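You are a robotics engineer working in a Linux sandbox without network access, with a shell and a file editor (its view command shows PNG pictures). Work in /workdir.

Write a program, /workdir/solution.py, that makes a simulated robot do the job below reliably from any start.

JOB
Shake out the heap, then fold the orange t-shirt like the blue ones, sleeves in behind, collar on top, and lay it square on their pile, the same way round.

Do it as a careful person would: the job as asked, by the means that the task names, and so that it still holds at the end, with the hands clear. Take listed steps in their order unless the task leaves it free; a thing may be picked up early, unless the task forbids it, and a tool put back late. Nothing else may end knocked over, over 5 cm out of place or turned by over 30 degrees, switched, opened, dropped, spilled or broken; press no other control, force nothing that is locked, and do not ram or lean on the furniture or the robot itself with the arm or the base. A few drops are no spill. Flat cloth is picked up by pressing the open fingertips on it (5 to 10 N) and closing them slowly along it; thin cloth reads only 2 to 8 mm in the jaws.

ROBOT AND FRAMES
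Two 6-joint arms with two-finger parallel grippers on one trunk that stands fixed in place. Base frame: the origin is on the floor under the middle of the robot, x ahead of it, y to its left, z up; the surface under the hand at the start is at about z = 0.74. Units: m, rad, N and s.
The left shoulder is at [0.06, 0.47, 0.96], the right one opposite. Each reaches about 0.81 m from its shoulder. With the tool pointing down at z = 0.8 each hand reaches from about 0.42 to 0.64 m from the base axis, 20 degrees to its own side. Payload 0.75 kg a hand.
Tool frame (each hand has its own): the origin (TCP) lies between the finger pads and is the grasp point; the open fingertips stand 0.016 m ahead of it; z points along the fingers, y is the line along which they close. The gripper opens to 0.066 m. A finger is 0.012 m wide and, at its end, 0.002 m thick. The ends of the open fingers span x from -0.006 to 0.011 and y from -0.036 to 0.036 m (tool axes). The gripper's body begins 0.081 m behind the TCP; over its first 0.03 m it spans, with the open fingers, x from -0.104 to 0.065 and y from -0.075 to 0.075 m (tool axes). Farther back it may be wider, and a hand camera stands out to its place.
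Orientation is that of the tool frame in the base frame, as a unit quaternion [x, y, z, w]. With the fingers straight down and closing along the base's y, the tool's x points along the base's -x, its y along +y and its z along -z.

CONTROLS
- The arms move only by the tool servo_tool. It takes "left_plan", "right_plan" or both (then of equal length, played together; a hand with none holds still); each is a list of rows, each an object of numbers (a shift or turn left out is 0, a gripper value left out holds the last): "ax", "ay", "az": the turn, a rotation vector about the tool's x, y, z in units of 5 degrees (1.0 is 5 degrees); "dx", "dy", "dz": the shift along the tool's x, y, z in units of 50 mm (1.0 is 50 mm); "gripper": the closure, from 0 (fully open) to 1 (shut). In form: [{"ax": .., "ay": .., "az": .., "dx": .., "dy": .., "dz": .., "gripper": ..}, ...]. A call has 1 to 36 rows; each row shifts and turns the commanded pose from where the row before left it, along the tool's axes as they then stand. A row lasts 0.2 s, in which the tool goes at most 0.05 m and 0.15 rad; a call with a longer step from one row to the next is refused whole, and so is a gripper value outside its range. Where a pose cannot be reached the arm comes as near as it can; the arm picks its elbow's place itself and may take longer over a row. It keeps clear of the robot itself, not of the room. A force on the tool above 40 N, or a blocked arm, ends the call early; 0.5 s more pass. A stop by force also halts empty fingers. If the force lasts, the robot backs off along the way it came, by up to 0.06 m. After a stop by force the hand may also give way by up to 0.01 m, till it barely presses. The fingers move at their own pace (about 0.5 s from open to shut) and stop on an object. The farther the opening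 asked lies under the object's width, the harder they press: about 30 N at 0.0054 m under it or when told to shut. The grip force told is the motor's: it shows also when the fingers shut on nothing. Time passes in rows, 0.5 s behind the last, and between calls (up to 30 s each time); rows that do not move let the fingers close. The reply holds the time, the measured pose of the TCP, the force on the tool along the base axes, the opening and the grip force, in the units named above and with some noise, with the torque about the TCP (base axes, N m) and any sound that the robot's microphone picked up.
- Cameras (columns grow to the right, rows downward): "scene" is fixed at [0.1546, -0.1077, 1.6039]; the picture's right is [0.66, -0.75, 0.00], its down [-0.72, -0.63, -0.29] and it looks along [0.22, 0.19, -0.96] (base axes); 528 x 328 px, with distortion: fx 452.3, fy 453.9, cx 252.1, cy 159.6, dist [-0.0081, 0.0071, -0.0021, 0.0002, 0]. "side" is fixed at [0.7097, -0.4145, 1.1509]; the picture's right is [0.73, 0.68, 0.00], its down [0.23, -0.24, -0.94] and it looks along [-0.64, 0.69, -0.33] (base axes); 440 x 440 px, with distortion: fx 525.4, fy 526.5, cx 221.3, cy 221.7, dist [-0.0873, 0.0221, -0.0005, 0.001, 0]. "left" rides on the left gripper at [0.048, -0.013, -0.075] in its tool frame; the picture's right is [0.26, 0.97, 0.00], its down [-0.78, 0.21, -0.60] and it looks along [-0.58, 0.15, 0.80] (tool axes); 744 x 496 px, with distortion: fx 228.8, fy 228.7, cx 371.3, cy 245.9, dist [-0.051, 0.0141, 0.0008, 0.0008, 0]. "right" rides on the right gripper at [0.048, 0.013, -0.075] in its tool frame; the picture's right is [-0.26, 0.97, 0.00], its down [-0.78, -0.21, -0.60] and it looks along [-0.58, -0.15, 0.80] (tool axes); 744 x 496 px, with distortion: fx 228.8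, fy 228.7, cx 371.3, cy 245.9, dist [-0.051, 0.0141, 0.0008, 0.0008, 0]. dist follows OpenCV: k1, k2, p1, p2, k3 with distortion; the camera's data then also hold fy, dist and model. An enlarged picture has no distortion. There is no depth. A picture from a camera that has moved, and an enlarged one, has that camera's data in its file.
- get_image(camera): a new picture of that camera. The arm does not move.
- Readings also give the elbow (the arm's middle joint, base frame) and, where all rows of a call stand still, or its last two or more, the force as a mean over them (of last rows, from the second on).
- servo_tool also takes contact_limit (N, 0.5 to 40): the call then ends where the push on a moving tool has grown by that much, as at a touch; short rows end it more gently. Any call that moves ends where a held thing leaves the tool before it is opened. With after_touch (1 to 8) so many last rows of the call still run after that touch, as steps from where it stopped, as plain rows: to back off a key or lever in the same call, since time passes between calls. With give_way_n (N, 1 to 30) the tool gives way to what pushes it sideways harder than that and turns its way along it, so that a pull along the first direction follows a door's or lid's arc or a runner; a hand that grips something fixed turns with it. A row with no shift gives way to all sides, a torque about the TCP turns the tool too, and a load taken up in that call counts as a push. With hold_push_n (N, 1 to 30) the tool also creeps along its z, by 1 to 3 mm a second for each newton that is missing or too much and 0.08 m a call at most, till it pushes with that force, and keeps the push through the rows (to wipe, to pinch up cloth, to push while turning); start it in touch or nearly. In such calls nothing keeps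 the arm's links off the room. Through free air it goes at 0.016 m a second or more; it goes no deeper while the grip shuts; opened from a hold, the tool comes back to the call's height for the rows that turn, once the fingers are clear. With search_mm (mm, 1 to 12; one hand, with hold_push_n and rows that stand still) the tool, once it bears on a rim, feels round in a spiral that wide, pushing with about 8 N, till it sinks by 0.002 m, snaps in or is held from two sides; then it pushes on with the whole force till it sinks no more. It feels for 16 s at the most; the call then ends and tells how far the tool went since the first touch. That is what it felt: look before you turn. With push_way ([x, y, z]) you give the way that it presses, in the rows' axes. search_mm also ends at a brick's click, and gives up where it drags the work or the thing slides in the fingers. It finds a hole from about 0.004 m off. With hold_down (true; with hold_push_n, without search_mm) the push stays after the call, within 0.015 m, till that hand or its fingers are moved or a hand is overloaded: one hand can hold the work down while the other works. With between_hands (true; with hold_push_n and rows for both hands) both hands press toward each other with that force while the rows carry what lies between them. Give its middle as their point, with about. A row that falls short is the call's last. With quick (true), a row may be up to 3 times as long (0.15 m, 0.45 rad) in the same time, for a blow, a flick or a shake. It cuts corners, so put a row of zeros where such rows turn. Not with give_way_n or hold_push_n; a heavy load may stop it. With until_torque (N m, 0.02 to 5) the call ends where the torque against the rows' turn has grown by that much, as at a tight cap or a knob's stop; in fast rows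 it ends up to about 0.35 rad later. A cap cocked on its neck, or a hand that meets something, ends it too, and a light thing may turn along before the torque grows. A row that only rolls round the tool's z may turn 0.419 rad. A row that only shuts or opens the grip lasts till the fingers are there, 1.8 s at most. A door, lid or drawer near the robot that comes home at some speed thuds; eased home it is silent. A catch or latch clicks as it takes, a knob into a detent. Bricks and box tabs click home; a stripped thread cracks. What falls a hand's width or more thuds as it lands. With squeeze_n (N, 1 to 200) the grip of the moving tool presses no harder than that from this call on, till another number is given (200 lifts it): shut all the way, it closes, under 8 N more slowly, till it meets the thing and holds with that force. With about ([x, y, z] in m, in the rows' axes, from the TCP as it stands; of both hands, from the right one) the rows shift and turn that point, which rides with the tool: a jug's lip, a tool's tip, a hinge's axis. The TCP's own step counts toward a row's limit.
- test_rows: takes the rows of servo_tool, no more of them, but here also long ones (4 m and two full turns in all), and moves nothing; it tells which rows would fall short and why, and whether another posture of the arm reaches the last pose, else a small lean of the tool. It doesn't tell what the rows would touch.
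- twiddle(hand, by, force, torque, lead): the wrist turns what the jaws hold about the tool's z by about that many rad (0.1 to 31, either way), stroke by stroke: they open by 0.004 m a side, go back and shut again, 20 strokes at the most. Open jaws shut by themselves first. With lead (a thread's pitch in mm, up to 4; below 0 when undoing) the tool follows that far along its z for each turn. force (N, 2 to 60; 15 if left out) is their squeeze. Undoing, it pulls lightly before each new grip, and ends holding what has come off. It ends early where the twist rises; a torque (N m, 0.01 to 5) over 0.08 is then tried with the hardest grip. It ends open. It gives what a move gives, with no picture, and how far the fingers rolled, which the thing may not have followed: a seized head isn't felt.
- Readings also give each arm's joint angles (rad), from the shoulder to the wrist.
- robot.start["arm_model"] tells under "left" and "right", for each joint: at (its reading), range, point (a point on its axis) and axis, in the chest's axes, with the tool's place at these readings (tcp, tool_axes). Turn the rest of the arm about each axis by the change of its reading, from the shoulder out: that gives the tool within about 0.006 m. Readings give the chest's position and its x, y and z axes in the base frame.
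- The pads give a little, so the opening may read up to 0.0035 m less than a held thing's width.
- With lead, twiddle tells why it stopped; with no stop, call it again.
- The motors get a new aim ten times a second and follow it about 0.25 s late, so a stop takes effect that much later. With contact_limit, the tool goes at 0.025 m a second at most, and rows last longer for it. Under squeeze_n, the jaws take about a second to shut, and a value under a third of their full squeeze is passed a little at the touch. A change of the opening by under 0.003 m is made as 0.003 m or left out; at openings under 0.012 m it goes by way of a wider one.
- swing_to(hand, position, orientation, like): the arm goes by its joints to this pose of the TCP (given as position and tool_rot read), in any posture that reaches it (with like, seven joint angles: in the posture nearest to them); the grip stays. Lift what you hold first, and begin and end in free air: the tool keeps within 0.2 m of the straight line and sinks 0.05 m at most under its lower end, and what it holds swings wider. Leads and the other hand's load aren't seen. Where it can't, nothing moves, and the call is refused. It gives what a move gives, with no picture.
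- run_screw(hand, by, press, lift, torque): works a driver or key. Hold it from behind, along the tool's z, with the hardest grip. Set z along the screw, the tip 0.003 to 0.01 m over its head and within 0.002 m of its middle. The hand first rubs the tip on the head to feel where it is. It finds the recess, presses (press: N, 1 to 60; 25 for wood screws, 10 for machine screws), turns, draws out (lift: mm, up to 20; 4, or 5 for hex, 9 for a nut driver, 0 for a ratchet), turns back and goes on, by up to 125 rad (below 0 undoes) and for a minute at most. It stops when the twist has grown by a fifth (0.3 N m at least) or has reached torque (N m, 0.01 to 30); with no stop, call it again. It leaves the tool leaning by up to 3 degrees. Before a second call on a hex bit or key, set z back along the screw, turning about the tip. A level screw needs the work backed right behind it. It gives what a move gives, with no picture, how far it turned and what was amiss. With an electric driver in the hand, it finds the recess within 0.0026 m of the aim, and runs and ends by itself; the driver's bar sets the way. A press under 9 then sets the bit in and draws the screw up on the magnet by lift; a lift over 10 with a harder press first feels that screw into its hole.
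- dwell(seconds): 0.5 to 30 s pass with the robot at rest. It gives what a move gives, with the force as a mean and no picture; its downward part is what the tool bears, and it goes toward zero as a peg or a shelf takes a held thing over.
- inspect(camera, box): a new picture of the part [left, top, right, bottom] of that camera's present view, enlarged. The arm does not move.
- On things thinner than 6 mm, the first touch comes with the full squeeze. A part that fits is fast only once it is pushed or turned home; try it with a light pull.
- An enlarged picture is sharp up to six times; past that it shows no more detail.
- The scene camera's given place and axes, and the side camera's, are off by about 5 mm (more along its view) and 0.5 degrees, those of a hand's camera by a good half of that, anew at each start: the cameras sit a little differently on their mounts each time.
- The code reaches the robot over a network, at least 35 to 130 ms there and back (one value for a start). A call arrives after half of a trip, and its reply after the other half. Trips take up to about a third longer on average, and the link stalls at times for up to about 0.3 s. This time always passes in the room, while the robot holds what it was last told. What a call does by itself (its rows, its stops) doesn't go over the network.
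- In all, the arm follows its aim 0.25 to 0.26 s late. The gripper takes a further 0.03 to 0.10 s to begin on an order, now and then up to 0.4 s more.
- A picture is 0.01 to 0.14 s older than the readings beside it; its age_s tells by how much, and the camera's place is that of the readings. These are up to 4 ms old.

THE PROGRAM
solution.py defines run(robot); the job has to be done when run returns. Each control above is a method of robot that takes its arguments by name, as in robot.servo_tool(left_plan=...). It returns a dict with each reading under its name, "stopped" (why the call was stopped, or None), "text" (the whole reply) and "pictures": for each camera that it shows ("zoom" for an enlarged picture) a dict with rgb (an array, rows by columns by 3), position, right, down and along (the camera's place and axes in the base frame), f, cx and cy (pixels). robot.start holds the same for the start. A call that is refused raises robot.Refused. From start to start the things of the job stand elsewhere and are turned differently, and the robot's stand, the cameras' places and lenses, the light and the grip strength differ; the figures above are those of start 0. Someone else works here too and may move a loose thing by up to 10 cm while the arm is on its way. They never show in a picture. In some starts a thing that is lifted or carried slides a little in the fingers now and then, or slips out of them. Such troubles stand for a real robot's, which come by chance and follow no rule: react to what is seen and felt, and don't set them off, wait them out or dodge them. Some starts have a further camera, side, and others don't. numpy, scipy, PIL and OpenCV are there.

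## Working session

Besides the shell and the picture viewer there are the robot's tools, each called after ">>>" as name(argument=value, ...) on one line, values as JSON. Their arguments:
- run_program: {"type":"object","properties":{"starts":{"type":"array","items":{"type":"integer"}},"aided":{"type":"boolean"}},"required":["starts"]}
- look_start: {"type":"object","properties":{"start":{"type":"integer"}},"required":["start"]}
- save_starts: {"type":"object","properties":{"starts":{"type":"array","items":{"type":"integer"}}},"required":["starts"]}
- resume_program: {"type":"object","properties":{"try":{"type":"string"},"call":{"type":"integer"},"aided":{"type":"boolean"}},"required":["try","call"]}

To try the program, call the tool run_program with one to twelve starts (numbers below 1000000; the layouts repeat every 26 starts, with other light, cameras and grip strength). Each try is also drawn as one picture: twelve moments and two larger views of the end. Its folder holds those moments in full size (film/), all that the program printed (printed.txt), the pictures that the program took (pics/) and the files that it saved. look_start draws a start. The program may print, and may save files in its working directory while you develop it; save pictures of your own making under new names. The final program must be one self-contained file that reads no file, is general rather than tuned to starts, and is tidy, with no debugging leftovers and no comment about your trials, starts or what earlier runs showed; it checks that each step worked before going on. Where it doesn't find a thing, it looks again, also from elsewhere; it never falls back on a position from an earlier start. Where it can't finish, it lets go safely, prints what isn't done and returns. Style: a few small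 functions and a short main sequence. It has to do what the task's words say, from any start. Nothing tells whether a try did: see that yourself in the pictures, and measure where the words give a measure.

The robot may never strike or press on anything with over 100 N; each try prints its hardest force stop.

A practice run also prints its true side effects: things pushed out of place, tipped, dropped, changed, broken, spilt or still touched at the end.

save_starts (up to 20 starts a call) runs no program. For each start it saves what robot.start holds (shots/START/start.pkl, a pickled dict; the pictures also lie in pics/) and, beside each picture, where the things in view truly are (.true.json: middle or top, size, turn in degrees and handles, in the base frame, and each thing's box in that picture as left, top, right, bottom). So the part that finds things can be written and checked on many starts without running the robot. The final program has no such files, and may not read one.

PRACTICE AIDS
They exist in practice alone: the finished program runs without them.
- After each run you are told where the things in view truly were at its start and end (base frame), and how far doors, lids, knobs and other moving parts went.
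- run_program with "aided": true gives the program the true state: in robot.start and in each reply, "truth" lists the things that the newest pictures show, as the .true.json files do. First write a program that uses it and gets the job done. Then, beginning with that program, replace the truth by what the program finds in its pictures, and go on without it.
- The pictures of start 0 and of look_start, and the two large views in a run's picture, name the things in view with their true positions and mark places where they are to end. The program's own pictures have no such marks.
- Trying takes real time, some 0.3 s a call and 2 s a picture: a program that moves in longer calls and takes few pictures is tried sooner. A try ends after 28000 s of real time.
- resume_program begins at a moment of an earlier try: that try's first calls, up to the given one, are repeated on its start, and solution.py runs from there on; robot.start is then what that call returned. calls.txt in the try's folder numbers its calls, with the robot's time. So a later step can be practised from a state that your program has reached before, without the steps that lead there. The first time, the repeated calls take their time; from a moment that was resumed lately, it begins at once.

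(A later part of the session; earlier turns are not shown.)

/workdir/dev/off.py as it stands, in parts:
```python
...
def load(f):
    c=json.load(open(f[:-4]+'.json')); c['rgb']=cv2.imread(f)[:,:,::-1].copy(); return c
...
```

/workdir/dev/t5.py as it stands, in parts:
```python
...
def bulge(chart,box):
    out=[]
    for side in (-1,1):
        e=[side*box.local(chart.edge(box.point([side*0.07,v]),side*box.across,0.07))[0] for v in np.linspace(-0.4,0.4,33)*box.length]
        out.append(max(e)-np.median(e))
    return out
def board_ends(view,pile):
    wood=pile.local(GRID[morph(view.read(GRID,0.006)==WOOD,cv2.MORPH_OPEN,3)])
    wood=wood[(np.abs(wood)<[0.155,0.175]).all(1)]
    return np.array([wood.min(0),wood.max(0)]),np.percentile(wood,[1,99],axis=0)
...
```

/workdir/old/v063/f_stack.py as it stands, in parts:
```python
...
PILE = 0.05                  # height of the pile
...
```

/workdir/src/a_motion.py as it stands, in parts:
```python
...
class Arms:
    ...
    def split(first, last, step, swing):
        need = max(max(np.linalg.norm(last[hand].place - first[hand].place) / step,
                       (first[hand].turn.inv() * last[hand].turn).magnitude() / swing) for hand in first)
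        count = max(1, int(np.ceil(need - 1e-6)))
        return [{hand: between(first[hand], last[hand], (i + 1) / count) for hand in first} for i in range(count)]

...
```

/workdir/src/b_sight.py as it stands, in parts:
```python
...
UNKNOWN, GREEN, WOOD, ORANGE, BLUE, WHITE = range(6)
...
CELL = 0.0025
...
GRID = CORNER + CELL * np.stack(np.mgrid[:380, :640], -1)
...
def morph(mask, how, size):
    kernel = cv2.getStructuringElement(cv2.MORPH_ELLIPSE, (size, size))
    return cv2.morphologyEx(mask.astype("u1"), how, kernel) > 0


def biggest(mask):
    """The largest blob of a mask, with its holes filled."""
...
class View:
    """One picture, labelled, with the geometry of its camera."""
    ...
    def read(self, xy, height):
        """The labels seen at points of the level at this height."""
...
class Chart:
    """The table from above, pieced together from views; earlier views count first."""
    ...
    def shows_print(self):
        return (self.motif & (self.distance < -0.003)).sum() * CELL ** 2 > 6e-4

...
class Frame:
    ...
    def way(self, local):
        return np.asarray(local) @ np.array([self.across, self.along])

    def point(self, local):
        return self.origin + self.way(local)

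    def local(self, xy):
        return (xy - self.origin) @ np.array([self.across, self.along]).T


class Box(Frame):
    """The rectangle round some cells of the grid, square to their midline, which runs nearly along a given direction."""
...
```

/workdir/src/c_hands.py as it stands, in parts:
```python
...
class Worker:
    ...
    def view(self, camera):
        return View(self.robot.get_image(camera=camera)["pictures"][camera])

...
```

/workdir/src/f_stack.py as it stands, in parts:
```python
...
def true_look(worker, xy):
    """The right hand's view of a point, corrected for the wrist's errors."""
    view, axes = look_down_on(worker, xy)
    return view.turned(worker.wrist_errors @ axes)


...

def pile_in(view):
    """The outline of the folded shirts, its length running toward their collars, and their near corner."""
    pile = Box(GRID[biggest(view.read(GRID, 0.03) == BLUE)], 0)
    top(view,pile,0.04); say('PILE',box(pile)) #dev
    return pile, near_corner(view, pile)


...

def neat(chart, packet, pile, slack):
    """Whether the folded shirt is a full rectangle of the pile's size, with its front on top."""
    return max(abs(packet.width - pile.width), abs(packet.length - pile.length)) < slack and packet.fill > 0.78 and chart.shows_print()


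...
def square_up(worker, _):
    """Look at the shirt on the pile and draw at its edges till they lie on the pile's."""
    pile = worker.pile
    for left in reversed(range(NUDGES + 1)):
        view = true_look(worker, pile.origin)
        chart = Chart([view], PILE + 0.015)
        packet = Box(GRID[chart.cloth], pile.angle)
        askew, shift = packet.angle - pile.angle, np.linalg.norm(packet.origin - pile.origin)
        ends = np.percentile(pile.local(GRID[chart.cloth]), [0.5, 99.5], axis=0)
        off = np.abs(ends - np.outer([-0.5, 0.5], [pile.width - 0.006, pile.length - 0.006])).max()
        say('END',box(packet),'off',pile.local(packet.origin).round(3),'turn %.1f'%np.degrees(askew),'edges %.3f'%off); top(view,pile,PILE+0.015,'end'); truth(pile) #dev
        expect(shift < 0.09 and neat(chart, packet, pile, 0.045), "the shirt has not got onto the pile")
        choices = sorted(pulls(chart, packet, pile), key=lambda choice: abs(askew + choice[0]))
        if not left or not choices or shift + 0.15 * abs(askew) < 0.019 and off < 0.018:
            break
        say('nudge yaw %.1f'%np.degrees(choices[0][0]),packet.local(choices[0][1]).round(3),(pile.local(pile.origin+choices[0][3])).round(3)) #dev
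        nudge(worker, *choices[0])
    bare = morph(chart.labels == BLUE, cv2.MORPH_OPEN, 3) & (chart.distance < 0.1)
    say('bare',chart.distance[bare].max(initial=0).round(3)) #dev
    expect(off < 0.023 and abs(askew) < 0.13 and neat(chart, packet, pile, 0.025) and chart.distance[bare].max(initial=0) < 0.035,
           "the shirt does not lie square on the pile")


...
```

```bash
cd /workdir; cat src/b_sight.py; cat dev/hooks.py dev/f1.py mk mkfinal
```

```text
# ---------------------------------------------------------------- seeing

UNKNOWN, GREEN, WOOD, ORANGE, BLUE, WHITE = range(6)
HUES = np.array([[0.03, 0.04], [-0.16, 0.14], [0.23, 0.34], [0.46, 0.50], [-0.25, -0.36]], "f4")  # ln R/G, ln G/B
CELL = 0.0025
CORNER = np.array([0.10, -0.90])
GRID = CORNER + CELL * np.stack(np.mgrid[:380, :640], -1)

# Half of the flat shirt's outline (across from its middle, along from its hem), from the hem to the neck.
HALF_OUTLINE = np.array([[0, 0], [0.152, 0], [0.158, 0.245], [0.192, 0.238], [0.245, 0.322],
                         [0.14, 0.380], [0.053, 0.425], [0.03, 0.413], [0, 0.410]])
PARTS = ("hem", "side", "underarm", "cuff", "sleeve", "shoulder", "neck", "neck")
LENGTH = 0.425
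OPEN = 0.058                 # the shirt covers more than this when its corners show (square metres)


def morph(mask, how, size):
    kernel = cv2.getStructuringElement(cv2.MORPH_ELLIPSE, (size, size))
    return cv2.morphologyEx(mask.astype("u1"), how, kernel) > 0


def biggest(mask):
    """The largest blob of a mask, with its holes filled."""
    blob = np.zeros(mask.shape, "u1")
    contours = cv2.findContours(mask.astype("u1"), cv2.RETR_EXTERNAL, cv2.CHAIN_APPROX_NONE)[0]
    if contours:
        cv2.drawContours(blob, [max(contours, key=cv2.contourArea)], 0, 1, -1)
    return blob > 0


def enclosed(mask, outer):
    """The blobs of a mask that lie for the most part within the convex hull of another."""
    hull = np.zeros(mask.shape, "u1")
    if outer.any():
        cv2.fillConvexPoly(hull, cv2.convexHull(cv2.findNonZero(outer.astype("u1"))), 1)
    blobs = cv2.connectedComponents(mask.astype("u1"))[1]
    return mask & (np.bincount(blobs.ravel(), hull.ravel()) > 0.8 * np.bincount(blobs.ravel()))[blobs]


def brink(covers, spot, out, leeway=0.045):
    """From a spot to the outermost point near it that the cloth covers."""
    cells = int(1000 * leeway)
    ahead, aside = np.mgrid[-cells:cells + 1, -2 * cells // 3:2 * cells // 3 + 1] / 1000
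    shifts = ahead[..., None] * out + aside[..., None] * leftward(out)
    covered = morph(covers(spot + shifts), cv2.MORPH_OPEN, 7)
    best = np.unravel_index(np.argmax(np.where(covered, ahead - 0.7 * np.abs(aside), -1)), ahead.shape)
    if not covered[best] or ahead[best] > leeway - 0.005:
        raise Trouble("the cloth's edge is not where it was seen")
    return shifts[best]


def rim(inside, outside, reach=5):
    """The border cells of one mask that lie next to another."""
    return inside & ~morph(inside, cv2.MORPH_ERODE, 3) & morph(outside, cv2.MORPH_DILATE, reach)


def sample(field, xy):
    """A field over the table's grid, read at points."""
    cells = ((np.asarray(xy) - CORNER) / CELL).reshape(-1, 2).T
    return map_coordinates(field.astype("f4"), cells, order=1, mode="nearest").reshape(np.shape(xy)[:-1])


def colours(rgb):
    """A label for each pixel, from its hue after balancing on the table's green."""
    smooth = cv2.GaussianBlur(rgb.astype("f4"), (0, 0), 0.8) + 4
    hue, light = np.log(smooth[..., :2] / smooth[..., 1:]), smooth.max(-1)
    green = (hue[..., 0] - 0.8 * hue[..., 1] < -0.15) & (hue[..., 1] > -0.05) & (light > 60)
    if green.mean() > 0.02:
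        hue += HUES[GREEN] - np.median(hue[green], axis=0)
    labels = ((hue[..., None, :] - HUES) ** 2).sum(-1).argmin(-1).astype("u1")
    blend = morph(labels == ORANGE, cv2.MORPH_DILATE, 5) & ~morph(labels == WOOD, cv2.MORPH_OPEN, 5)
    labels[blend & (hue[..., 0] > 0.2)] = ORANGE
    labels[light < 45] = UNKNOWN
    if green.any():
        labels[(labels == UNKNOWN) & (light > 0.9 * np.median(light[green]))] = WHITE
    return labels


class View:
    """One picture, labelled, with the geometry of its camera."""

    def __init__(self, picture):
        self.labels = colours(picture["rgb"])
        self.place = np.array(picture["position"])
        self.axes = np.array([picture["right"], picture["down"], picture["along"]])
        self.lens = np.array([[picture["f"], 0, picture["cx"]],
                              [0, picture.get("fy", picture["f"]), picture["cy"]], [0, 0, 1]])
        self.distortion = np.array(picture.get("dist", [0] * 5), float)

    def rays(self, mask, most=400):
        """Directions of up to so many of a mask's pixels."""
        pixels = np.argwhere(mask)[:, ::-1].astype(float)
        if not len(pixels):
            return np.zeros((0, 3))
        pixels = pixels[::1 + len(pixels) // most, None]
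        seen = cv2.undistortPoints(pixels, self.lens, self.distortion)[:, 0]
        rays = np.c_[seen, np.ones(len(seen))] @ self.axes
        return rays[rays[:, 2] < -0.3 * np.linalg.norm(rays, axis=1)]

    def land(self, rays, height):
        """Where rays meet the level at this height over the table."""
        return (self.place + rays * ((TABLE + height - self.place[2]) / rays[:, 2:]))[:, :2]

    def read(self, xy, height):
        """The labels seen at points of the level at this height."""
        seen = (np.concatenate([xy, np.full(xy.shape[:-1] + (1,), TABLE + height)], -1) - self.place) @ self.axes.T
        slant = seen[..., :2] / np.maximum(seen[..., 2:], 1e-3)
        square = np.minimum((slant ** 2).sum(-1, keepdims=True), 9)
        k1, k2 = self.distortion[:2]
        pixels = (slant * (1 + k1 * square + k2 * square ** 2) * self.lens.diagonal()[:2] + self.lens[:2, 2])
        pixels = np.clip(pixels, -9, 9999).astype("f4")
        return cv2.remap(self.labels, pixels[..., 0], pixels[..., 1], cv2.INTER_NEAREST)

    def turned(self, turn):
        """The same picture from a camera turned by this rotation vector."""
        view = copy.copy(self)
        view.axes = Rotation.from_rotvec(turn).apply(self.axes)
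        return view


class Chart:
    """The table from above, pieced together from views; earlier views count first."""

    def __init__(self, views, height=0.004):
        self.labels = np.zeros(GRID.shape[:2], "u1")
        for view in views:
            fresh = view.read(GRID, height)
            vacant = morph(np.isin(self.labels, (UNKNOWN, WHITE)), cv2.MORPH_OPEN, 7) & (fresh != UNKNOWN)
            self.labels[vacant] = fresh[vacant]
        self.table = self.labels == GREEN
        plain = biggest(morph(morph(self.labels == ORANGE, cv2.MORPH_OPEN, 3), cv2.MORPH_CLOSE, 3))
        self.motif = enclosed(self.labels == BLUE, plain) | enclosed(self.labels == WHITE, plain)
        self.cloth = biggest(morph(plain | self.motif, cv2.MORPH_CLOSE, 3)) & ~self.table
        self.hidden = morph(np.isin(self.labels, (UNKNOWN, WHITE)) & ~self.cloth, cv2.MORPH_OPEN, 9)
        self.outline = GRID[rim(self.cloth, self.table, 7)]
        outside = cv2.distanceTransform((~self.cloth).astype("u1"), cv2.DIST_L2, 5)
        inside = cv2.distanceTransform(self.cloth.astype("u1"), cv2.DIST_L2, 5)
        self.distance = CELL * np.where(self.cloth, 0.5 - inside, outside - 0.5)

    def area(self):
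        return self.cloth.sum() * CELL ** 2

    def blind_side(self):
        """0 if the cloth's outline is seen all round, else 1 or -1 as more of it is missed on the left or right."""
        blind = GRID[rim(self.cloth, self.hidden)]
        return 0 if len(blind) < 5 else 1 if blind[:, 1].mean() > 0 else -1

    def sees(self, xy):
        """Which of these points lie clear of what is hidden."""
        return sample(morph(self.hidden, cv2.MORPH_DILATE, 9), xy) < 0.1

    def near_edge(self):
        """Where the table begins in front of the robot."""
        ahead = morph(self.table | self.cloth, cv2.MORPH_OPEN, 9) & (np.abs(GRID[..., 1]) < 0.25)
        return np.median(GRID[ahead.argmax(0), 0, 0][ahead.any(0)])

    def shows_print(self):
        return (self.motif & (self.distance < -0.003)).sum() * CELL ** 2 > 6e-4

    def covers(self, xy):
        return sample(self.distance, xy) < 0

    def tip(self, way, near=None):
        """The point of the cloth's outline that lies farthest in this direction, of all or of those near a point."""
        outline = self.outline if near is None else self.outline[np.linalg.norm(self.outline - near, axis=1) < 0.06]
        expect(len(outline) > 9, "the shirt is not where it should be")
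        score = outline @ unit(way)
        best = outline[score > score.max() - 0.004]
        return best[np.argmin(np.linalg.norm(best - best.mean(0), axis=1))]

    def edge(self, point, way, span=0.08):
        """Where the cloth ends on the line from a point in this direction."""
        line = point + np.arange(-span, span, 0.001)[:, None] * way
        covered = np.nonzero(self.covers(line))[0]
        expect(len(covered), "the shirt is not where it should be")
        return line[covered[-1]]


def register(view, chart, guess):
    """The turn of a hand camera that lays the cloth's outline in its view onto a chart's."""
    rays = view.rays(rim(biggest(view.labels == ORANGE), view.labels == GREEN, 7))
    turn = guess
    for scale in (0.015, 0.005, 0.003):
        shared = rays[chart.sees(view.land(Rotation.from_rotvec(turn).apply(rays), 0.004))] if len(rays) else rays
        if len(shared) < 40:
            break

        def misfit(trial):
            spots = view.land(Rotation.from_rotvec(trial).apply(shared), 0.004)
            return np.r_[(sample(chart.distance, spots) + 0.001) / scale, (trial - guess) / 0.03]
        turn = least_squares(misfit, turn, loss="cauchy", x_scale=0.01, jac=slopes(misfit)).x
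    return turn if np.linalg.norm(turn) < 0.16 else guess


def slopes(function, step=1e-3):
    """A Jacobian by differences that are wide enough for gridded fields."""
    return lambda x: np.stack([(function(x + d) - function(x - d)) / (2 * step) for d in step * np.eye(len(x))], 1)


def pattern():
    """Points along the flat shirt's outline, their outward normals and their parts' names."""
    points, normals, names = [], [], []
    for first, last, name in zip(HALF_OUTLINE, HALF_OUTLINE[1:], PARTS):
        count = int(np.linalg.norm(last - first) / 0.006)
        for mirror in ([1, 1], [-1, 1]):
            points += [(first + (last - first) * (i + 0.5) / count) * mirror for i in range(count)]
            normals += [-leftward(unit(last - first)) * mirror] * count
            names += [name] * count
    return np.array(points), np.array(normals), np.array(names)


class Frame:
    """A place and a direction on the table; local points are (to the right, along)."""

    def __init__(self, origin, angle):
        self.origin, self.angle = np.array(origin, float), angle
        self.along = toward(angle)
        self.across = -leftward(self.along)

    def way(self, local):
        return np.asarray(local) @ np.array([self.across, self.along])

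    def point(self, local):
        return self.origin + self.way(local)

    def local(self, xy):
        return (xy - self.origin) @ np.array([self.across, self.along]).T


class Box(Frame):
    """The rectangle round some cells of the grid, square to their midline, which runs nearly along a given direction."""

    def __init__(self, points, angle):
        if len(points) < 200:
            raise Trouble("nothing is seen to measure")
        middle, _, turn = cv2.minAreaRect(points.astype("f4"))
        rough = Frame(middle, angle + (np.radians(turn) - angle + np.pi / 4) % (np.pi / 2) - np.pi / 4)
        across, along = rough.local(points).T
        waist = np.abs(along) < 0.33 * np.ptp(along)
        super().__init__(middle, rough.angle - np.polyfit(along[waist], across[waist], 1)[0])
        local = self.local(points)
        self.origin = self.point((local.min(0) + local.max(0)) / 2)
        self.width, self.length = np.ptp(local, axis=0) + CELL
        self.fill = len(points) * CELL ** 2 / (self.width * self.length)


class Shirt(Frame):
    """Where the flat shirt's pattern lies on the table."""
    POINTS, NORMALS, NAMES = pattern()

    @classmethod
    def parts(cls, *names, side=0):
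        """A mask of the pattern's points: these parts on both sides, or on the right (1) or left (-1) one."""
        return np.isin(cls.NAMES, names) & (cls.POINTS[:, 0] * side >= 0)

    def match(self, chart, chosen, slack=0.012):
        """The share of the chosen outline, as far as it is in sight, along which the cloth really ends."""
        points, out = self.point(self.POINTS[chosen]), slack * self.way(self.NORMALS[chosen])
        seen = chart.sees(points)
        ends = chart.covers(points - out) & ~chart.covers(points + out)
        return (ends & seen).sum() / max(seen.sum(), 0.6 * len(seen))

    def refined(self, chart, chosen):
        seen = chart.sees(self.point(self.POINTS[chosen]))

        def misfit(trial):
            return seen * sample(chart.distance, Shirt(trial[:2], trial[2]).point(self.POINTS[chosen])) / 0.003
        found = least_squares(misfit, [*self.origin, self.angle], loss="cauchy", x_scale=0.01, jac=slopes(misfit)).x
        return Shirt(found[:2], found[2])

    @classmethod
    def find(cls, chart, chosen, angles=range(0, 360, 4)):
        """The place where the chosen outline fits the cloth's best."""
        middle = cls.POINTS[chosen].mean(0)
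        sign = cv2.resize((np.clip(-chart.distance / 0.01, -1, 1) * ~chart.hidden).astype("f4"), None, fx=0.5, fy=0.5)
        best = (-np.inf, None)
        for angle in np.radians(angles):
            trial, kernel = cls([0, 0], angle), np.zeros((141, 141), "f4")
            for depth in (-0.01, 0.01):
                cells = np.round(trial.way(cls.POINTS[chosen] + depth * cls.NORMALS[chosen] - middle) / (2 * CELL))
                np.add.at(kernel, tuple(cells.astype(int).T + 70), -np.sign(depth))
            score = cv2.filter2D(sign, -1, kernel, borderType=cv2.BORDER_REPLICATE)
            row, column = np.unravel_index(score.argmax(), score.shape)
            if score.max() > best[0]:
                best = (score.max(), cls(GRID[2 * row, 2 * column] - trial.way(middle), angle))
        return best[1].refined(chart, chosen)


def board_rays(view):
    """Rays to the outline of the board under the pile."""
    blue = biggest(view.labels == BLUE)
    blob = biggest(morph(np.isin(view.labels, (WOOD, BLUE, ORANGE)), cv2.MORPH_CLOSE, 5) & morph(blue, cv2.MORPH_DILATE, 81))
    bare = morph(view.labels == WOOD, cv2.MORPH_DILATE, 3) & ~morph(view.labels == BLUE, cv2.MORPH_DILATE, 5)
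    return view.rays(rim(blob, view.labels == GREEN) & bare)


def wrist_axes(hand, pose):
    """The axes about which the errors of the wrist's joints turn the hand."""
    forearm, tool = arm_angles(hand, pose.place, pose.turn)[1].apply(Z), pose.turn.apply(Z)
    return np.array([forearm, tool, unit(np.cross(forearm, tool))])


def wrist_errors(views, axes):
    """The errors of the wrist's joints with which these views all show the pile's board as one rectangle."""
    rays = [board_rays(view) for view in views]
    if min(map(len, rays)) < 60:
        raise Trouble("the pile's board is not in sight")

    def misfit(trial):
        spots = np.vstack([view.land(Rotation.from_rotvec(trial[5:] @ joints).apply(seen), 0.006)
                           for view, seen, joints in zip(views, rays, axes)])
        outside = (np.abs(Frame(trial[:2], trial[2]).local(spots)) - trial[3:5]).max(1)
        return np.r_[outside / 0.002, trial[5:] / [0.02, 0.02, 0.003]]
    middle, size, turn = cv2.minAreaRect(views[0].land(rays[0], 0.006).astype("f4"))
    found = [*middle, np.radians(turn), size[1] / 2, size[0] / 2, 0, 0, 0]
    for loss, scale in (("soft_l1", 3), ("cauchy", 1)):
        found = least_squares(misfit, found, loss=loss, f_scale=scale, x_scale=0.01).x
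    return found[5:]


import time, sys
LOG=open('log.txt','w'); T0=time.time(); COUNT=[0]
def say(*a): print(*a,file=LOG,flush=True)
def _caller():
    f=sys._getframe(2); n=[]
    while f and len(n)<2:
        if f.f_code.co_name not in('move','play','wrapped','<lambda>'): n.append(f.f_code.co_name)
        f=f.f_back
    return '<'.join(n)
_play=Arms.play
GUARD=[1900]
def guard():
    if time.time()-T0>GUARD[0] or CALLS[0]>1200: say('GUARD'); raise SystemExit
def wrapped(s,poses,quick):
    guard()
    err=''
    try: _play(s,poses,quick)
    except Trouble as e: err='!! '+str(e); raise
    finally:
        r=s.readings; CALLS[0]+=1
        say(f"{CALLS[0]} [{_caller()}] t={r['time']:.1f}",*[f"{h[0]}:{np.round(r[h+'_position'],3).tolist()} e={np.round((s.pose(h).place-poses[-1][h].place)*1000).astype(int).tolist()} o={r[h+'_opening']*1000:.1f} F={r[h+'_ft_force']}" for h in poses[0]],err)
Arms.play=wrapped; CALLS=[0]; TRUTH={}
def _view(s,camera):
    guard()
    r=s.robot.get_image(camera=camera); CALLS[0]+=1
    for t in sorted(r.get('truth') or [],key=lambda t:(t.get('centre') or [0,0,0])[2]): TRUTH[t['name']]=t
    return View(r['pictures'][camera])
Worker.view=_view
_survey=Worker.survey
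def _sv(s,*a,**k):
    c=_survey(s,*a,**k); say('  survey: area %.3f print %s blind %d cam'%(c.area(),c.shows_print(),c.blind_side()),{h:np.round(np.degrees(v),1).tolist() for h,v in s.camera_turn.items()},'real %.0f'%(time.time()-T0)); return c
Worker.survey=_sv
def note(c,shirt=None,marks=()):
    cv2.imwrite('chart_%03d.png'%CALLS[0],draw_chart(c,shirt,marks))
_es=Worker.edge_shift
def _e(s,h,g,l):
    v=_es(s,h,g,l); say('  edge shift',h,round(v@g.out*1000),round(v@leftward(g.out)*1000),'spot',np.round(g.spot,3),'lean',round(np.degrees(np.arccos(min(1,-g.turn.apply(Z)[2])))),'off',round(np.degrees(np.arccos(min(1,abs(g.turn.apply(Y)[:2]@g.out)))))); return v
Worker.edge_shift=_e
np.set_printoptions(suppress=True,linewidth=200)
def begin(robot):
    if 'time' not in robot.start: robot.start.update(robot.servo_tool(left_plan=[{}]))
    return Worker(robot)
_gl=Worker.glance
def _g(s):
    return _gl(s)
Worker.glance=_g
def box(b): return np.round([*b.origin,np.degrees(b.angle),b.width,b.length,b.fill],3).tolist()
def profile(chart, shirt):
    for side in (1,-1):
        try: say('  profile',side,[round(1000*abs(shirt.local(chart.edge(shirt.point([side*0.1,v]),side*shirt.across,0.2))[0])) for v in np.arange(0.02,0.40,0.04)])
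        except Trouble: say('  profile fails')
def expect(fact,complaint):
    if not fact: say('  NO:',complaint); raise Untidy(complaint)
_vi=View.__init__
def _vinit(s,p): _vi(s,p); s.rgb=p['rgb']
View.__init__=_vinit
def top(view,frame,height,name='top'):
    g=np.stack(np.meshgrid(np.arange(-.17,.17,.00075),np.arange(.17,-.17,-.00075)),-1); v=copy.copy(view); out=[]
    for c in (2,1,0):
        v.labels=np.ascontiguousarray(view.rgb[...,c]); out.append(v.read(frame.point(g),height))
    im=cv2.GaussianBlur(np.dstack(out),(0,0),0.9); P=lambda a,b:(int((a+.17)/.00075),int((.17-b)/.00075))
    cv2.rectangle(im,P(-.0945,.1145),P(.0945,-.1145),(0,255,255),1)
    for d in (-.025,.025): cv2.rectangle(im,P(-.0945-d,.1145+d),P(.0945+d,-.1145-d),(255,255,255),1)
    cv2.imwrite('%s_%03d.png'%(name,CALLS[0]),im)
_ci=Chart.__init__; LAST=[None]
def _cinit(s,views,*a): _ci(s,views,*a); LAST[0]=list(views)
Chart.__init__=_cinit
def snap(tag,frame):
    mid=frame.point([0,0.21]) if isinstance(frame,Shirt) else frame.origin; f=Frame(mid,frame.angle)
    R=0.16 if tag in('packet','moved') else 0.27; k=2*R/360
    g=f.point(np.stack(np.meshgrid(np.arange(360)*k-R,R-np.arange(360)*k),-1)); im=np.zeros((360,360,3),'u1')
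    for view in LAST[0]:
        v=copy.copy(view); out=[]
        for c in (2,1,0):
            v.labels=np.maximum(1,cv2.resize(view.rgb[...,c],None,fx=3,fy=3,interpolation=cv2.INTER_CUBIC)); v.lens=view.lens*3+[[0,0,1],[0,0,1],[0,0,0]]; out.append(v.read(g,0.018 if R<0.2 else 0.004))
        hole=im.max(-1)==0; im[hole]=np.dstack(out)[hole]
    P=lambda p:(int((p[0]+R)/k),int((R-p[1])/k))
    if isinstance(frame,Shirt):
        for p in Shirt.POINTS[::2]: cv2.circle(im,P(p-[0,0.21]),0,(255,255,0),-1)
        for x in(-.087,.087): cv2.line(im,P((x,-.27)),P((x,-.23)),(0,255,255)); cv2.line(im,P((x,.27)),P((x,.22)),(0,255,255))
    elif tag in('packet','moved'): cv2.rectangle(im,P((-.0945,.1145)),P((.0945,-.1145)),(0,255,255),1)
    else: cv2.rectangle(im,P((-.09,.2125)),P((.09,-.2125)),(0,255,255),1)
    cv2.imwrite('snap_%03d_%s.png'%(CALLS[0],tag),im)
def truth(frame):
    t=TRUTH.get('orange t-shirt')
    if t: say('  truth neck',frame.local(np.array(t['neck'][:2])).round(3),'own',[frame.local(np.array(p[:2])).round(3).tolist() for p in t['own_corners']],'top',t['top_z'],'RECT',*[rect(TRUTH[k]) for k in ('orange t-shirt','folded blue t-shirt') if k in TRUTH])
def profile(chart, box):
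    for side in (-1,1):
        try: say('  profile',side,[round(1000*abs(box.local(chart.edge(box.point([side*0.08,v]),side*box.across,0.08))[0])) for v in np.arange(-0.18,0.19,0.045)])
        except Trouble: say('  profile fails')
def watch(w,target):
    place=np.array([0.42,-0.02,1.13]); way=unit(at(target,0.03)-place)
    turn=leaning(way,np.arccos(-way[2]))*down(np.pi/2)
    w.move({'left':Aim(place,turn,0.0)},step=0.09,quick=True)
    w.eye=w.view('left')
def peek(w,xy,size=0.26,height=0.04):
    v=w.eye; s=v.axes@(at(xy,height)-v.place); c=v.lens[:2,2]+s[:2]/s[2]*v.lens[0,0]; r=size/s[2]*v.lens[0,0]
    w.robot.inspect(camera='left',box=[int(np.clip(k,0,m)) for k,m in zip([*(c-r),*(c+r)],(743,495,743,495))]); CALLS[0]+=1

def rect(t):
    if 'corners' not in t: return {k:v for k,v in t.items() if k not in('box','name')}
    return np.round(t['corners'],3)[:,:2].tolist()
ROUNDS=5
GUARD[0]=2600
#!/bin/bash
cd /workdir; cat src/[a-z]_*.py dev/draw.py dev/hooks.py "$@" > solution.py; python3 -m py_compile solution.py; date
#!/bin/bash
cd /workdir; cat src/[a-z]_*.py | grep -v '#dev$' > solution.py; python3 -m py_compile solution.py; python3 -m pyflakes solution.py 2>/dev/null; grep -nE "\b(say|snap|note|top|box|truth|peek|watch)\(" solution.py; wc -l solution.py; date
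```

```bash
cd /workdir; python3 - <<'E'
import re
p='src/f_stack.py'; s=open(p).read()
s=s.replace('''def pile_in(view):
    """The outline of the folded shirts, its length running toward their collars, and their near corner."""
    pile = Box(GRID[biggest(view.read(GRID, 0.03) == BLUE)], 0)
''','''def board_ends(view, pile):
    """The least and the greatest of the pile's coordinates at which a view shows the board under it."""
    wood = pile.local(GRID[morph(view.read(GRID, 0.006) == WOOD, cv2.MORPH_OPEN, 3)])
    wood = wood[(np.abs(wood) < [0.155, 0.175]).all(1)]
    return np.array([wood.min(0, initial=1), wood.max(0, initial=-1)])


def follow_pile(view, pile):
    """Shift the pile's outline by as much as its board has surely moved."""
    most, least = board_ends(view, pile) - pile.board
    say('board',most.round(3),least.round(3)) #dev
    pile.origin = pile.point(np.clip(0, least, most))


def pile_in(view):
    """The outline of the folded shirts, its length running toward their collars, and their near corner."""
    pile = Box(GRID[biggest(view.read(GRID, 0.03) == BLUE)], 0)
    pile.board = board_ends(view, pile)
''')
s=s.replace('''def neat(chart, packet, pile, slack):
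    """Whether the folded shirt is a full rectangle of the pile's size, with its front on top."""
    return max(abs(packet.width - pile.width), abs(packet.length - pile.length)) < slack and packet.fill > 0.78 and chart.shows_print()
''','''def bulge(chart, packet):
    """How far anything sticks out of the folded shirt's sides."""
    across, along = packet.local(GRID[chart.cloth]).T
    rows = [across[np.abs(along - row) < CELL] for row in np.linspace(-0.4, 0.4, 33) * packet.length]
    sides = np.array([[-row.min(initial=0), row.max(initial=0)] for row in rows])
    say('bulge',(sides.max(0) - np.median(sides, axis=0)).round(3)) #dev
    return (sides - np.median(sides, axis=0)).max()


def neat(chart, packet, pile, slack):
    """Whether the folded shirt is a full rectangle of the pile's size, with its front on top."""
    misfit = max(abs(packet.width - pile.width), abs(packet.length - pile.length))
    return misfit < slack and bulge(chart, packet) < 0.6 * slack and packet.fill > 0.78 and chart.shows_print()
''')
s=s.replace('''        view = true_look(worker, pile.origin)
        chart = Chart([view], PILE + 0.015)
''','''        view = true_look(worker, pile.origin)
        follow_pile(view, pile)
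        chart = Chart([view], PILE + 0.015)
''')
s=s.replace("shift + 0.15 * abs(askew) < 0.019 and off < 0.018","shift + 0.12 * abs(askew) < 0.021 and off < 0.019")
open(p,'w').write(s)
E
cat > dev/t6.py <<'E'
exec(open('/workdir/dev/off.py').read())
say=lambda *a: print('   ',*a)
top=lambda *a:0; box=lambda b:''
for d in sorted(glob.glob('/workdir/runs/067_*')):
    calls=[l.split() for l in open(d+'/calls.txt') if l[0].isdigit()]
    gets=[int(c[0]) for c in calls if c[-1]=='get_image']
    fs=[f for f in sorted(glob.glob(d+'/pics/*.png')) if not f.split('/')[-1].startswith('000') and 'zoom' not in f]
    pic=dict(zip(gets,fs))
    tops=sorted(glob.glob(d+'/top_*.png')); ends=sorted(glob.glob(d+'/end_*.png'))
    if not ends: continue
    num=lambda f:int(f.split('_')[-1][:3])
    t=[x for x in tops if num(x)<num(ends[-1])][-1]
    v0=View(load(pic[num(t)])); pile=Box(GRID[biggest(v0.read(GRID,0.03)==BLUE)],0); pile.board=board_ends(v0,pile); o=pile.origin
    for e in ends:
        if num(e)<num(t): continue
        v=View(load(pic[num(e)])); follow_pile(v,pile); c=Chart([v],0.065); p=Box(GRID[c.cloth],pile.angle)
        print(d[-11:],num(e),round(bulge(c,p),3),pile.way(pile.origin-o).round(3))
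E
cat dev/off.py | head -20; python3 dev/t6.py | head -80; for d in runs/067_*; do echo $d $(grep -o 't=[0-9.]*' $d/log.txt | tail -1) $(grep -o 'real [0-9]*' $d/log.txt | tail -1) $(tail -1 $d/calls.txt); done
```

```text
import json,glob,sys,time
for f in('src/a_motion.py','src/b_sight.py','dev/draw.py'): exec(open('/workdir/'+f).read())
def load(f):
    c=json.load(open(f[:-4]+'.json')); c['rgb']=cv2.imread(f)[:,:,::-1].copy(); return c
def tile(ims,n=5,f='/workdir/t.png'):
    ims=list(ims)
    while len(ims)%n: ims.append(ims[0]*0)
    cv2.imwrite(f,np.vstack([np.hstack(ims[i:i+n]) for i in range(0,len(ims),n)]))
runs/067_start100 t=521 real 2452 372 521.0 s servo_tool
runs/067_start101 t=202.4 real 1011 151 202.4 s servo_tool
runs/067_start89 t=547.3 real 2400 391 547.3 s servo_tool
runs/067_start90 t=285.6 real 1463 214 285.6 s servo_tool
runs/067_start91 t=234.0 real 1042 174 234.0 s servo_tool
runs/067_start92 t=227.8 real 989 169 227.8 s servo_tool
runs/067_start93 t=342.7 real 1804 227 342.7 s servo_tool
runs/067_start94 t=539.8 real 2534 363 539.8 s servo_tool
runs/067_start96 t=277.2 real 1058 204 277.2 s servo_tool
runs/067_start97 t=286.1 real 1468 220 286.1 s servo_tool
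runs/067_start98 t=215.3 real 1016 150 215.3 s servo_tool
runs/067_start99 t=208.8 real 1036 152 208.8 s servo_toolTraceback (most recent call last):
  File "/workdir/dev/t6.py", line 13, in <module>
    v0=View(load(pic[num(t)])); pile=Box(GRID[biggest(v0.read(GRID,0.03)==BLUE)],0); pile.board=board_ends(v0,pile); o=pile.origin
                                                                                                ^^^^^^^^^^
NameError: name 'board_ends' is not defined. Did you mean: 'board_rays'?
```

```bash
cd /workdir; sed -i "1a exec(open('/workdir/src/f_stack.py').read())" dev/t6.py; python3 dev/t6.py | head -80
```

```text
    board [-0.001  0.   ] [0. 0.]
    bulge [0.008 0.008]
67_start101 150 0.008 [0.001 0.   ]
    board [0. 0.] [ 0.002 -0.   ]
    bulge [0.005 0.003]
067_start89 382 0.005 [-0.  0.]
    board [-0.  0.] [0.    0.002]
    bulge [0.009 0.004]
067_start90 201 0.009 [ 0. -0.]
    board [0.001 0.002] [0.001 0.002]
    bulge [0.012 0.003]
067_start90 213 0.012 [-0.001 -0.002]
    board [0. 0.] [-0.003  0.   ]
    bulge [0.011 0.01 ]
067_start91 149 0.011 [0. 0.]
    board [0.005 0.025] [0.005 0.025]
    bulge [0.007 0.015]
067_start91 161 0.015 [-0.006 -0.025]
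    board [0.012 0.006] [0.01  0.004]
    bulge [0.012 0.016]
067_start91 173 0.016 [-0.016 -0.028]
    board [0.    0.001] [0. 0.]
    bulge [0.007 0.007]
067_start92 156 0.007 [-0. -0.]
    board [-0.002  0.008] [0.   0.01]
    bulge [0.006 0.004]
067_start92 168 0.006 [ 0.003 -0.008]
    board [-0.  0.] [-0.  0.]
    bulge [0.017 0.006]
067_start94 151 0.017 [ 0. -0.]
    board [-0.  0.] [-0.001 -0.   ]
    bulge [0.003 0.003]
067_start96 149 0.003 [ 0. -0.]
    board [0.002 0.001] [-0.     0.002]
    bulge [0.003 0.001]
067_start96 159 0.003 [ 0.    -0.001]
    board [0.004 0.002] [0.003 0.004]
    bulge [0.003 0.001]
067_start96 169 0.003 [-0.004 -0.002]
    board [0.001 0.001] [0.001 0.003]
    bulge [0.002 0.   ]
067_start96 179 0.002 [-0.005 -0.003]
    board [-0.001  0.001] [-0.004  0.002]
    bulge [0.006 0.003]
067_start96 191 0.006 [-0.003 -0.004]
    board [-0.005  0.004] [-0.006  0.005]
    bulge [0.005 0.004]
067_start96 203 0.005 [ 0.001 -0.008]
    board [0.001 0.   ] [ 0. -0.]
    bulge [0.014 0.004]
067_start97 219 0.014 [0. 0.]
    board [-0. -0.] [-0.006 -0.   ]
    bulge [0.011 0.004]
067_start98 149 0.011 [0. 0.]
    board [-0.001  0.   ] [-0.002 -0.   ]
    bulge [0.008 0.005]
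067_start99 151 0.008 [0.001 0.   ]
```

```bash
cd /workdir; printf 'ROUNDS=6\nGUARD[0]=2800\n' > dev/f1.py; ./mk dev/f1.py; mkdir -p old/v068; cp src/*.py old/v068/; python3 - <<'E'
exec(open('/workdir/dev/off.py').read())
src=open('/workdir/solution.py').read()
import ast,builtins
tree=ast.parse(src)
names={n.id for n in ast.walk(tree) if isinstance(n,ast.Name) and isinstance(n.ctx,ast.Load)}
defs={n.id for n in ast.walk(tree) if isinstance(n,ast.Name) and isinstance(n.ctx,ast.Store)}|{n.name for n in ast.walk(tree) if isinstance(n,(ast.FunctionDef,ast.ClassDef))}|{a.arg for n in ast.walk(tree) if isinstance(n,ast.arguments) for a in n.args+n.kwonlyargs+[x for x in(n.vararg,n.kwarg) if x]}
print(names-defs-set(dir(builtins)))
E
```

```text
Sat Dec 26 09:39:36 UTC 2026
{'Rotation', 'namedtuple', 'copy', 'map_coordinates', 'least_squares', 'cv2', 'sys', 'e', 'time', 'trouble', 'refusal', 'np'}
```

>>> run_program(starts=[102,103,104,105,106,107,108,109,110,111,112,113])

```text
start 102: the program ran to its end; ended at 358 s after 268 calls; force stops 0; side effects: try tee is still touched; picture: runs/068_start102/film.png
truly, at the start (base frame, m): orange t-shirt middle [0.424, 0.057, 0.774], its own corners (two of the hem, then the upper outer ends) [[0.355, 0.051, 0.742], [0.411, 0.055, 0.741], [0.46, -0.034, 0.741], [0.358, 0.133, 0.745]], the middle of its top edge [0.516, 0.059, 0.742], 21% lying open; folded blue t-shirt middle [0.513, -0.507, 0.779], turned -89.0 degrees; folded blue t-shirt middle [0.523, -0.503, 0.758], turned -91.0 degrees
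truly, at the end (base frame, m): orange t-shirt middle [0.506, 0.15, 1.064], its own corners (two of the hem, then the upper outer ends) [[0.524, -0.011, 0.874], [0.499, 0.282, 0.856], [0.501, 0.384, 1.158], [0.511, -0.077, 1.175]], the middle of its top edge [0.492, 0.168, 1.074], 17% lying open
While squaring it with the pile: the shirt does not lie square on the pile.

start 103: the program ran to its end; ended at 401 s after 312 calls; force stops 0; side effects: try tee is still touched; picture: runs/068_start103/film.png
truly, at the start (base frame, m): orange t-shirt middle [0.371, 0.102, 0.774], its own corners (two of the hem, then the upper outer ends) [[0.301, 0.102, 0.742], [0.358, 0.101, 0.741], [0.399, 0.009, 0.741], [0.311, 0.184, 0.745]], the middle of its top edge [0.463, 0.097, 0.742], 21% lying open; folded blue t-shirt middle [0.452, -0.461, 0.779], turned -89.0 degrees; folded blue t-shirt middle [0.462, -0.457, 0.758], turned -92.0 degrees; pile board middle [0.457, -0.456, 0.744], turned -90.0 degrees
truly, at the end (base frame, m): orange t-shirt middle [0.429, -0.119, 0.793], its own corners (two of the hem, then the upper outer ends) [[0.445, -0.216, 0.742], [0.51, -0.251, 0.97], [0.465, -0.05, 0.758], [0.401, -0.102, 0.747]], the middle of its top edge [0.44, -0.029, 0.744], 24% lying open; folded blue t-shirt middle [0.452, -0.461, 0.779], turned -89.0 degrees; folded blue t-shirt middle [0.462, -0.457, 0.758], turned -92.0 degrees; pile board middle [0.457, -0.456, 0.744], turned -90.0 degrees
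While laying it on the pile: the shirt is not folded neatly.
While laying it on the pile: the shirt is not folded neatly.

start 104: the program ran to its end; ended at 238 s after 178 calls; force stops 0; side effects: none; picture: runs/068_start104/film.png
truly, at the start (base frame, m): orange t-shirt middle [0.346, -0.042, 0.774], its own corners (two of the hem, then the upper outer ends) [[0.277, -0.037, 0.742], [0.333, -0.042, 0.741], [0.367, -0.138, 0.741], [0.293, 0.044, 0.745]], the middle of its top edge [0.437, -0.055, 0.742], 21% lying open
truly, at the end (base frame, m): orange t-shirt middle [0.402, -0.504, 0.803], its own corners (two of the hem, then the upper outer ends) [[0.498, -0.482, 0.8], [0.49, -0.527, 0.795], [0.397, -0.529, 0.799], [0.379, -0.468, 0.8]], the middle of its top edge [0.508, -0.518, 0.791], 27% lying open; folded blue t-shirt middle [0.413, -0.507, 0.779], turned -89.0 degrees; folded blue t-shirt middle [0.423, -0.503, 0.758], turned -91.0 degrees; pile board middle [0.418, -0.502, 0.744], turned -90.0 degrees
The shirt lies folded on the pile.

start 105: the program ran to its end; ended at 373 s after 269 calls; force stops 0; side effects: try tee is still touched; picture: runs/068_start105/film.png
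truly, at the start (base frame, m): orange t-shirt middle [0.393, 0.084, 0.774], its own corners (two of the hem, then the upper outer ends) [[0.323, 0.085, 0.742], [0.38, 0.084, 0.741], [0.42, -0.01, 0.741], [0.334, 0.167, 0.745]], the middle of its top edge [0.485, 0.077, 0.742], 21% lying open; folded blue t-shirt middle [0.468, -0.458, 0.779], turned -91.0 degrees; folded blue t-shirt middle [0.478, -0.456, 0.758], turned -93.0 degrees
truly, at the end (base frame, m): orange t-shirt middle [0.381, 0.002, 1.09], its own corners (two of the hem, then the upper outer ends) [[0.5, 0.02, 1.029], [0.316, 0.052, 0.872], [0.391, -0.029, 0.895], [0.394, 0.027, 1.37]], the middle of its top edge [0.45, 0.003, 1.115], 15% lying open; folded blue t-shirt middle [0.468, -0.458, 0.779], turned -91.0 degrees; folded blue t-shirt middle [0.478, -0.456, 0.758], turned -93.0 degrees; pile board middle [0.473, -0.454, 0.744], turned -92.0 degrees
While laying it on the pile: the shirt is not folded neatly.
While spreading it and folding its first side in: the shirt has not fallen open.
While spreading it and folding its first side in: the shirt has not fallen open.

start 106: the program ran to its end; ended at 202 s after 156 calls; force stops 0; side effects: none; picture: runs/068_start106/film.png
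truly, at the start (base frame, m): orange t-shirt middle [0.333, -0.143, 0.774], its own corners (two of the hem, then the upper outer ends) [[0.263, -0.142, 0.742], [0.32, -0.143, 0.741], [0.36, -0.237, 0.741], [0.274, -0.061, 0.745]], the middle of its top edge [0.425, -0.149, 0.742], 21% lying open; folded blue t-shirt middle [0.415, -0.613, 0.779], turned -89.0 degrees; folded blue t-shirt middle [0.425, -0.609, 0.758], turned -91.0 degrees; pile board middle [0.42, -0.608, 0.744], turned -90.0 degrees
truly, at the end (base frame, m): orange t-shirt middle [0.408, -0.612, 0.802], its own corners (two of the hem, then the upper outer ends) [[0.492, -0.575, 0.8], [0.497, -0.623, 0.797], [0.444, -0.601, 0.812], [0.396, -0.585, 0.803]], the middle of its top edge [0.522, -0.629, 0.791], 28% lying open; folded blue t-shirt middle [0.415, -0.613, 0.779], turned -89.0 degrees
The shirt lies folded on the pile.

start 107: the program ran to its end; ended at 225 s after 181 calls; force stops 0; side effects: none; picture: runs/068_start107/film.png
truly, at the start (base frame, m): orange t-shirt middle [0.34, 0.111, 0.774], its own corners (two of the hem, then the upper outer ends) [[0.271, 0.116, 0.742], [0.327, 0.111, 0.741], [0.36, 0.015, 0.741], [0.287, 0.197, 0.745]], the middle of its top edge [0.431, 0.098, 0.742], 21% lying open; folded blue t-shirt middle [0.413, -0.408, 0.779], turned -89.0 degrees
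truly, at the end (base frame, m): orange t-shirt middle [0.406, -0.408, 0.803], its own corners (two of the hem, then the upper outer ends) [[0.482, -0.362, 0.798], [0.499, -0.401, 0.798], [0.437, -0.392, 0.8], [0.379, -0.374, 0.801]], the middle of its top edge [0.524, -0.433, 0.797], 27% lying open; folded blue t-shirt middle [0.422, -0.409, 0.779], turned -90.0 degrees; folded blue t-shirt middle [0.432, -0.406, 0.758], turned -92.0 degrees; pile board middle [0.427, -0.404, 0.744], turned -91.0 degrees
The shirt lies folded on the pile.

start 108: the program ran to its end; ended at 320 s after 223 calls; force stops 0; side effects: none; picture: runs/068_start108/film.png
truly, at the start (base frame, m): orange t-shirt middle [0.39, -0.004, 0.774], its own corners (two of the hem, then the upper outer ends) [[0.321, -0.012, 0.742], [0.377, -0.006, 0.741], [0.429, -0.094, 0.741], [0.321, 0.07, 0.745]], the middle of its top edge [0.482, 0.001, 0.742], 21% lying open; folded blue t-shirt middle [0.463, -0.46, 0.779], turned -88.0 degrees; folded blue t-shirt middle [0.473, -0.455, 0.758], turned -91.0 degrees; pile board middle [0.468, -0.455, 0.744], turned -90.0 degrees
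truly, at the end (base frame, m): orange t-shirt middle [0.452, -0.458, 0.804], its own corners (two of the hem, then the upper outer ends) [[0.53, -0.411, 0.798], [0.53, -0.482, 0.809], [0.466, -0.424, 0.82], [0.449, -0.46, 0.796]], the middle of its top edge [0.559, -0.482, 0.804], 28% lying open; folded blue t-shirt middle [0.459, -0.462, 0.779], turned -89.0 degrees; folded blue t-shirt middle [0.473, -0.456, 0.758], turned -91.0 degrees; pile board middle [0.468, -0.455, 0.744], turned -90.0 degrees
While spreading it and folding its first side in: the shirt has not fallen open.
The shirt lies folded on the pile.

start 109: the program ran to its end; ended at 377 s after 270 calls; force stops 0; side effects: try tee is still touched; picture: runs/068_start109/film.png
truly, at the start (base frame, m): orange t-shirt middle [0.333, 0.059, 0.774], its own corners (two of the hem, then the upper outer ends) [[0.265, 0.07, 0.742], [0.32, 0.061, 0.741], [0.345, -0.038, 0.741], [0.288, 0.15, 0.745]], the middle of its top edge [0.423, 0.038, 0.742], 21% lying open
truly, at the end (base frame, m): orange t-shirt middle [0.389, 0.132, 0.793], its own corners (two of the hem, then the upper outer ends) [[0.362, -0.037, 0.75], [0.424, 0.04, 0.742], [0.48, 0.256, 0.965], [0.342, 0.041, 0.741]], the middle of its top edge [0.445, 0.241, 0.755], 31% lying open; folded blue t-shirt middle [0.414, -0.415, 0.779], turned -89.0 degrees; folded blue t-shirt middle [0.424, -0.412, 0.758], turned -92.0 degrees; pile board middle [0.419, -0.411, 0.744], turned -90.0 degrees
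While spreading it and folding its first side in: the shirt has not fallen open.
While spreading it and folding its first side in: the shirt has not fallen open.
While spreading it and folding its first side in: the shirt is not where it should be.

start 110: the program ran to its end; ended at 365 s after 252 calls; force stops 0; side effects: try tee is still touched; picture: runs/068_start110/film.png
truly, at the start (base frame, m): orange t-shirt middle [0.389, -0.019, 0.774], its own corners (two of the hem, then the upper outer ends) [[0.321, -0.008, 0.742], [0.376, -0.017, 0.741], [0.402, -0.116, 0.741], [0.344, 0.072, 0.745]], the middle of its top edge [0.479, -0.039, 0.742], 21% lying open
truly, at the end (base frame, m): orange t-shirt middle [0.451, -0.029, 1.031], its own corners (two of the hem, then the upper outer ends) [[0.507, -0.249, 0.917], [0.508, -0.218, 1.146], [0.465, 0.118, 1.227], [0.424, 0.027, 0.784]], the middle of its top edge [0.411, 0.15, 1.015], 19% lying open
While folding its second side in: the left hand cannot get at [0.68 0.08].
While folding its second side in: the left hand cannot get at [0.67 0.06].
While spreading it and folding its first side in: the shirt has not fallen open.

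start 111: the program ran to its end; ended at 375 s after 272 calls; force stops 0; side effects: try tee is still touched; picture: runs/068_start111/film.png
truly, at the start (base frame, m): orange t-shirt middle [0.436, -0.065, 0.774], its own corners (two of the hem, then the upper outer ends) [[0.367, -0.055, 0.742], [0.423, -0.064, 0.741], [0.451, -0.162, 0.741], [0.388, 0.025, 0.745]], the middle of its top edge [0.526, -0.083, 0.742], 21% lying open
truly, at the end (base frame, m): orange t-shirt middle [0.512, -0.11, 0.8], its own corners (two of the hem, then the upper outer ends) [[0.519, -0.124, 0.741], [0.401, 0.006, 0.742], [0.481, 0.014, 0.741], [0.553, -0.263, 0.942]], the middle of its top edge [0.56, -0.185, 0.777], 33% lying open; folded blue t-shirt middle [0.504, -0.515, 0.779], turned -91.0 degrees; folded blue t-shirt middle [0.514, -0.513, 0.758], turned -94.0 degrees; pile board middle [0.509, -0.51, 0.744], turned -92.0 degrees
While laying it on the pile: the shirt is not folded neatly.
While spreading it and folding its first side in: the shirt has not fallen open.

start 112: the program ran to its end; ended at 200 s after 152 calls; force stops 0; side effects: none; picture: runs/068_start112/film.png
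truly, at the start (base frame, m): orange t-shirt middle [0.325, -0.16, 0.774], its own corners (two of the hem, then the upper outer ends) [[0.257, -0.17, 0.742], [0.312, -0.163, 0.741], [0.367, -0.248, 0.741], [0.254, -0.088, 0.745]], the middle of its top edge [0.417, -0.152, 0.742], 21% lying open; folded blue t-shirt middle [0.413, -0.608, 0.779], turned -89.0 degrees; folded blue t-shirt middle [0.423, -0.604, 0.758], turned -91.0 degrees; pile board middle [0.418, -0.603, 0.744], turned -90.0 degrees
truly, at the end (base frame, m): orange t-shirt middle [0.384, -0.61, 0.803], its own corners (two of the hem, then the upper outer ends) [[0.455, -0.554, 0.796], [0.449, -0.598, 0.795], [0.397, -0.58, 0.794], [0.375, -0.581, 0.802]], the middle of its top edge [0.519, -0.62, 0.792], 30% lying open; folded blue t-shirt middle [0.413, -0.608, 0.779], turned -89.0 degrees
The shirt lies folded on the pile.

start 113: the program ran to its end; ended at 265 s after 202 calls; force stops 0; side effects: none; picture: runs/068_start113/film.png
truly, at the start (base frame, m): orange t-shirt middle [0.379, 0.093, 0.774], its own corners (two of the hem, then the upper outer ends) [[0.31, 0.1, 0.742], [0.366, 0.093, 0.741], [0.397, -0.003, 0.741], [0.328, 0.18, 0.745]], the middle of its top edge [0.47, 0.078, 0.742], 21% lying open; folded blue t-shirt middle [0.463, -0.456, 0.779], turned -89.0 degrees; folded blue t-shirt middle [0.473, -0.452, 0.758], turned -91.0 degrees; pile board middle [0.468, -0.452, 0.744], turned -90.0 degrees
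truly, at the end (base frame, m): orange t-shirt middle [0.455, -0.453, 0.802], its own corners (two of the hem, then the upper outer ends) [[0.545, -0.395, 0.806], [0.551, -0.468, 0.795], [0.459, -0.462, 0.813], [0.405, -0.391, 0.799]], the middle of its top edge [0.566, -0.468, 0.796], 28% lying open; folded blue t-shirt middle [0.465, -0.459, 0.779], turned -89.0 degrees; folded blue t-shirt middle [0.475, -0.455, 0.758], turned -92.0 degrees; pile board middle [0.47, -0.454, 0.744], turned -90.0 degrees
The shirt lies folded on the pile.
```

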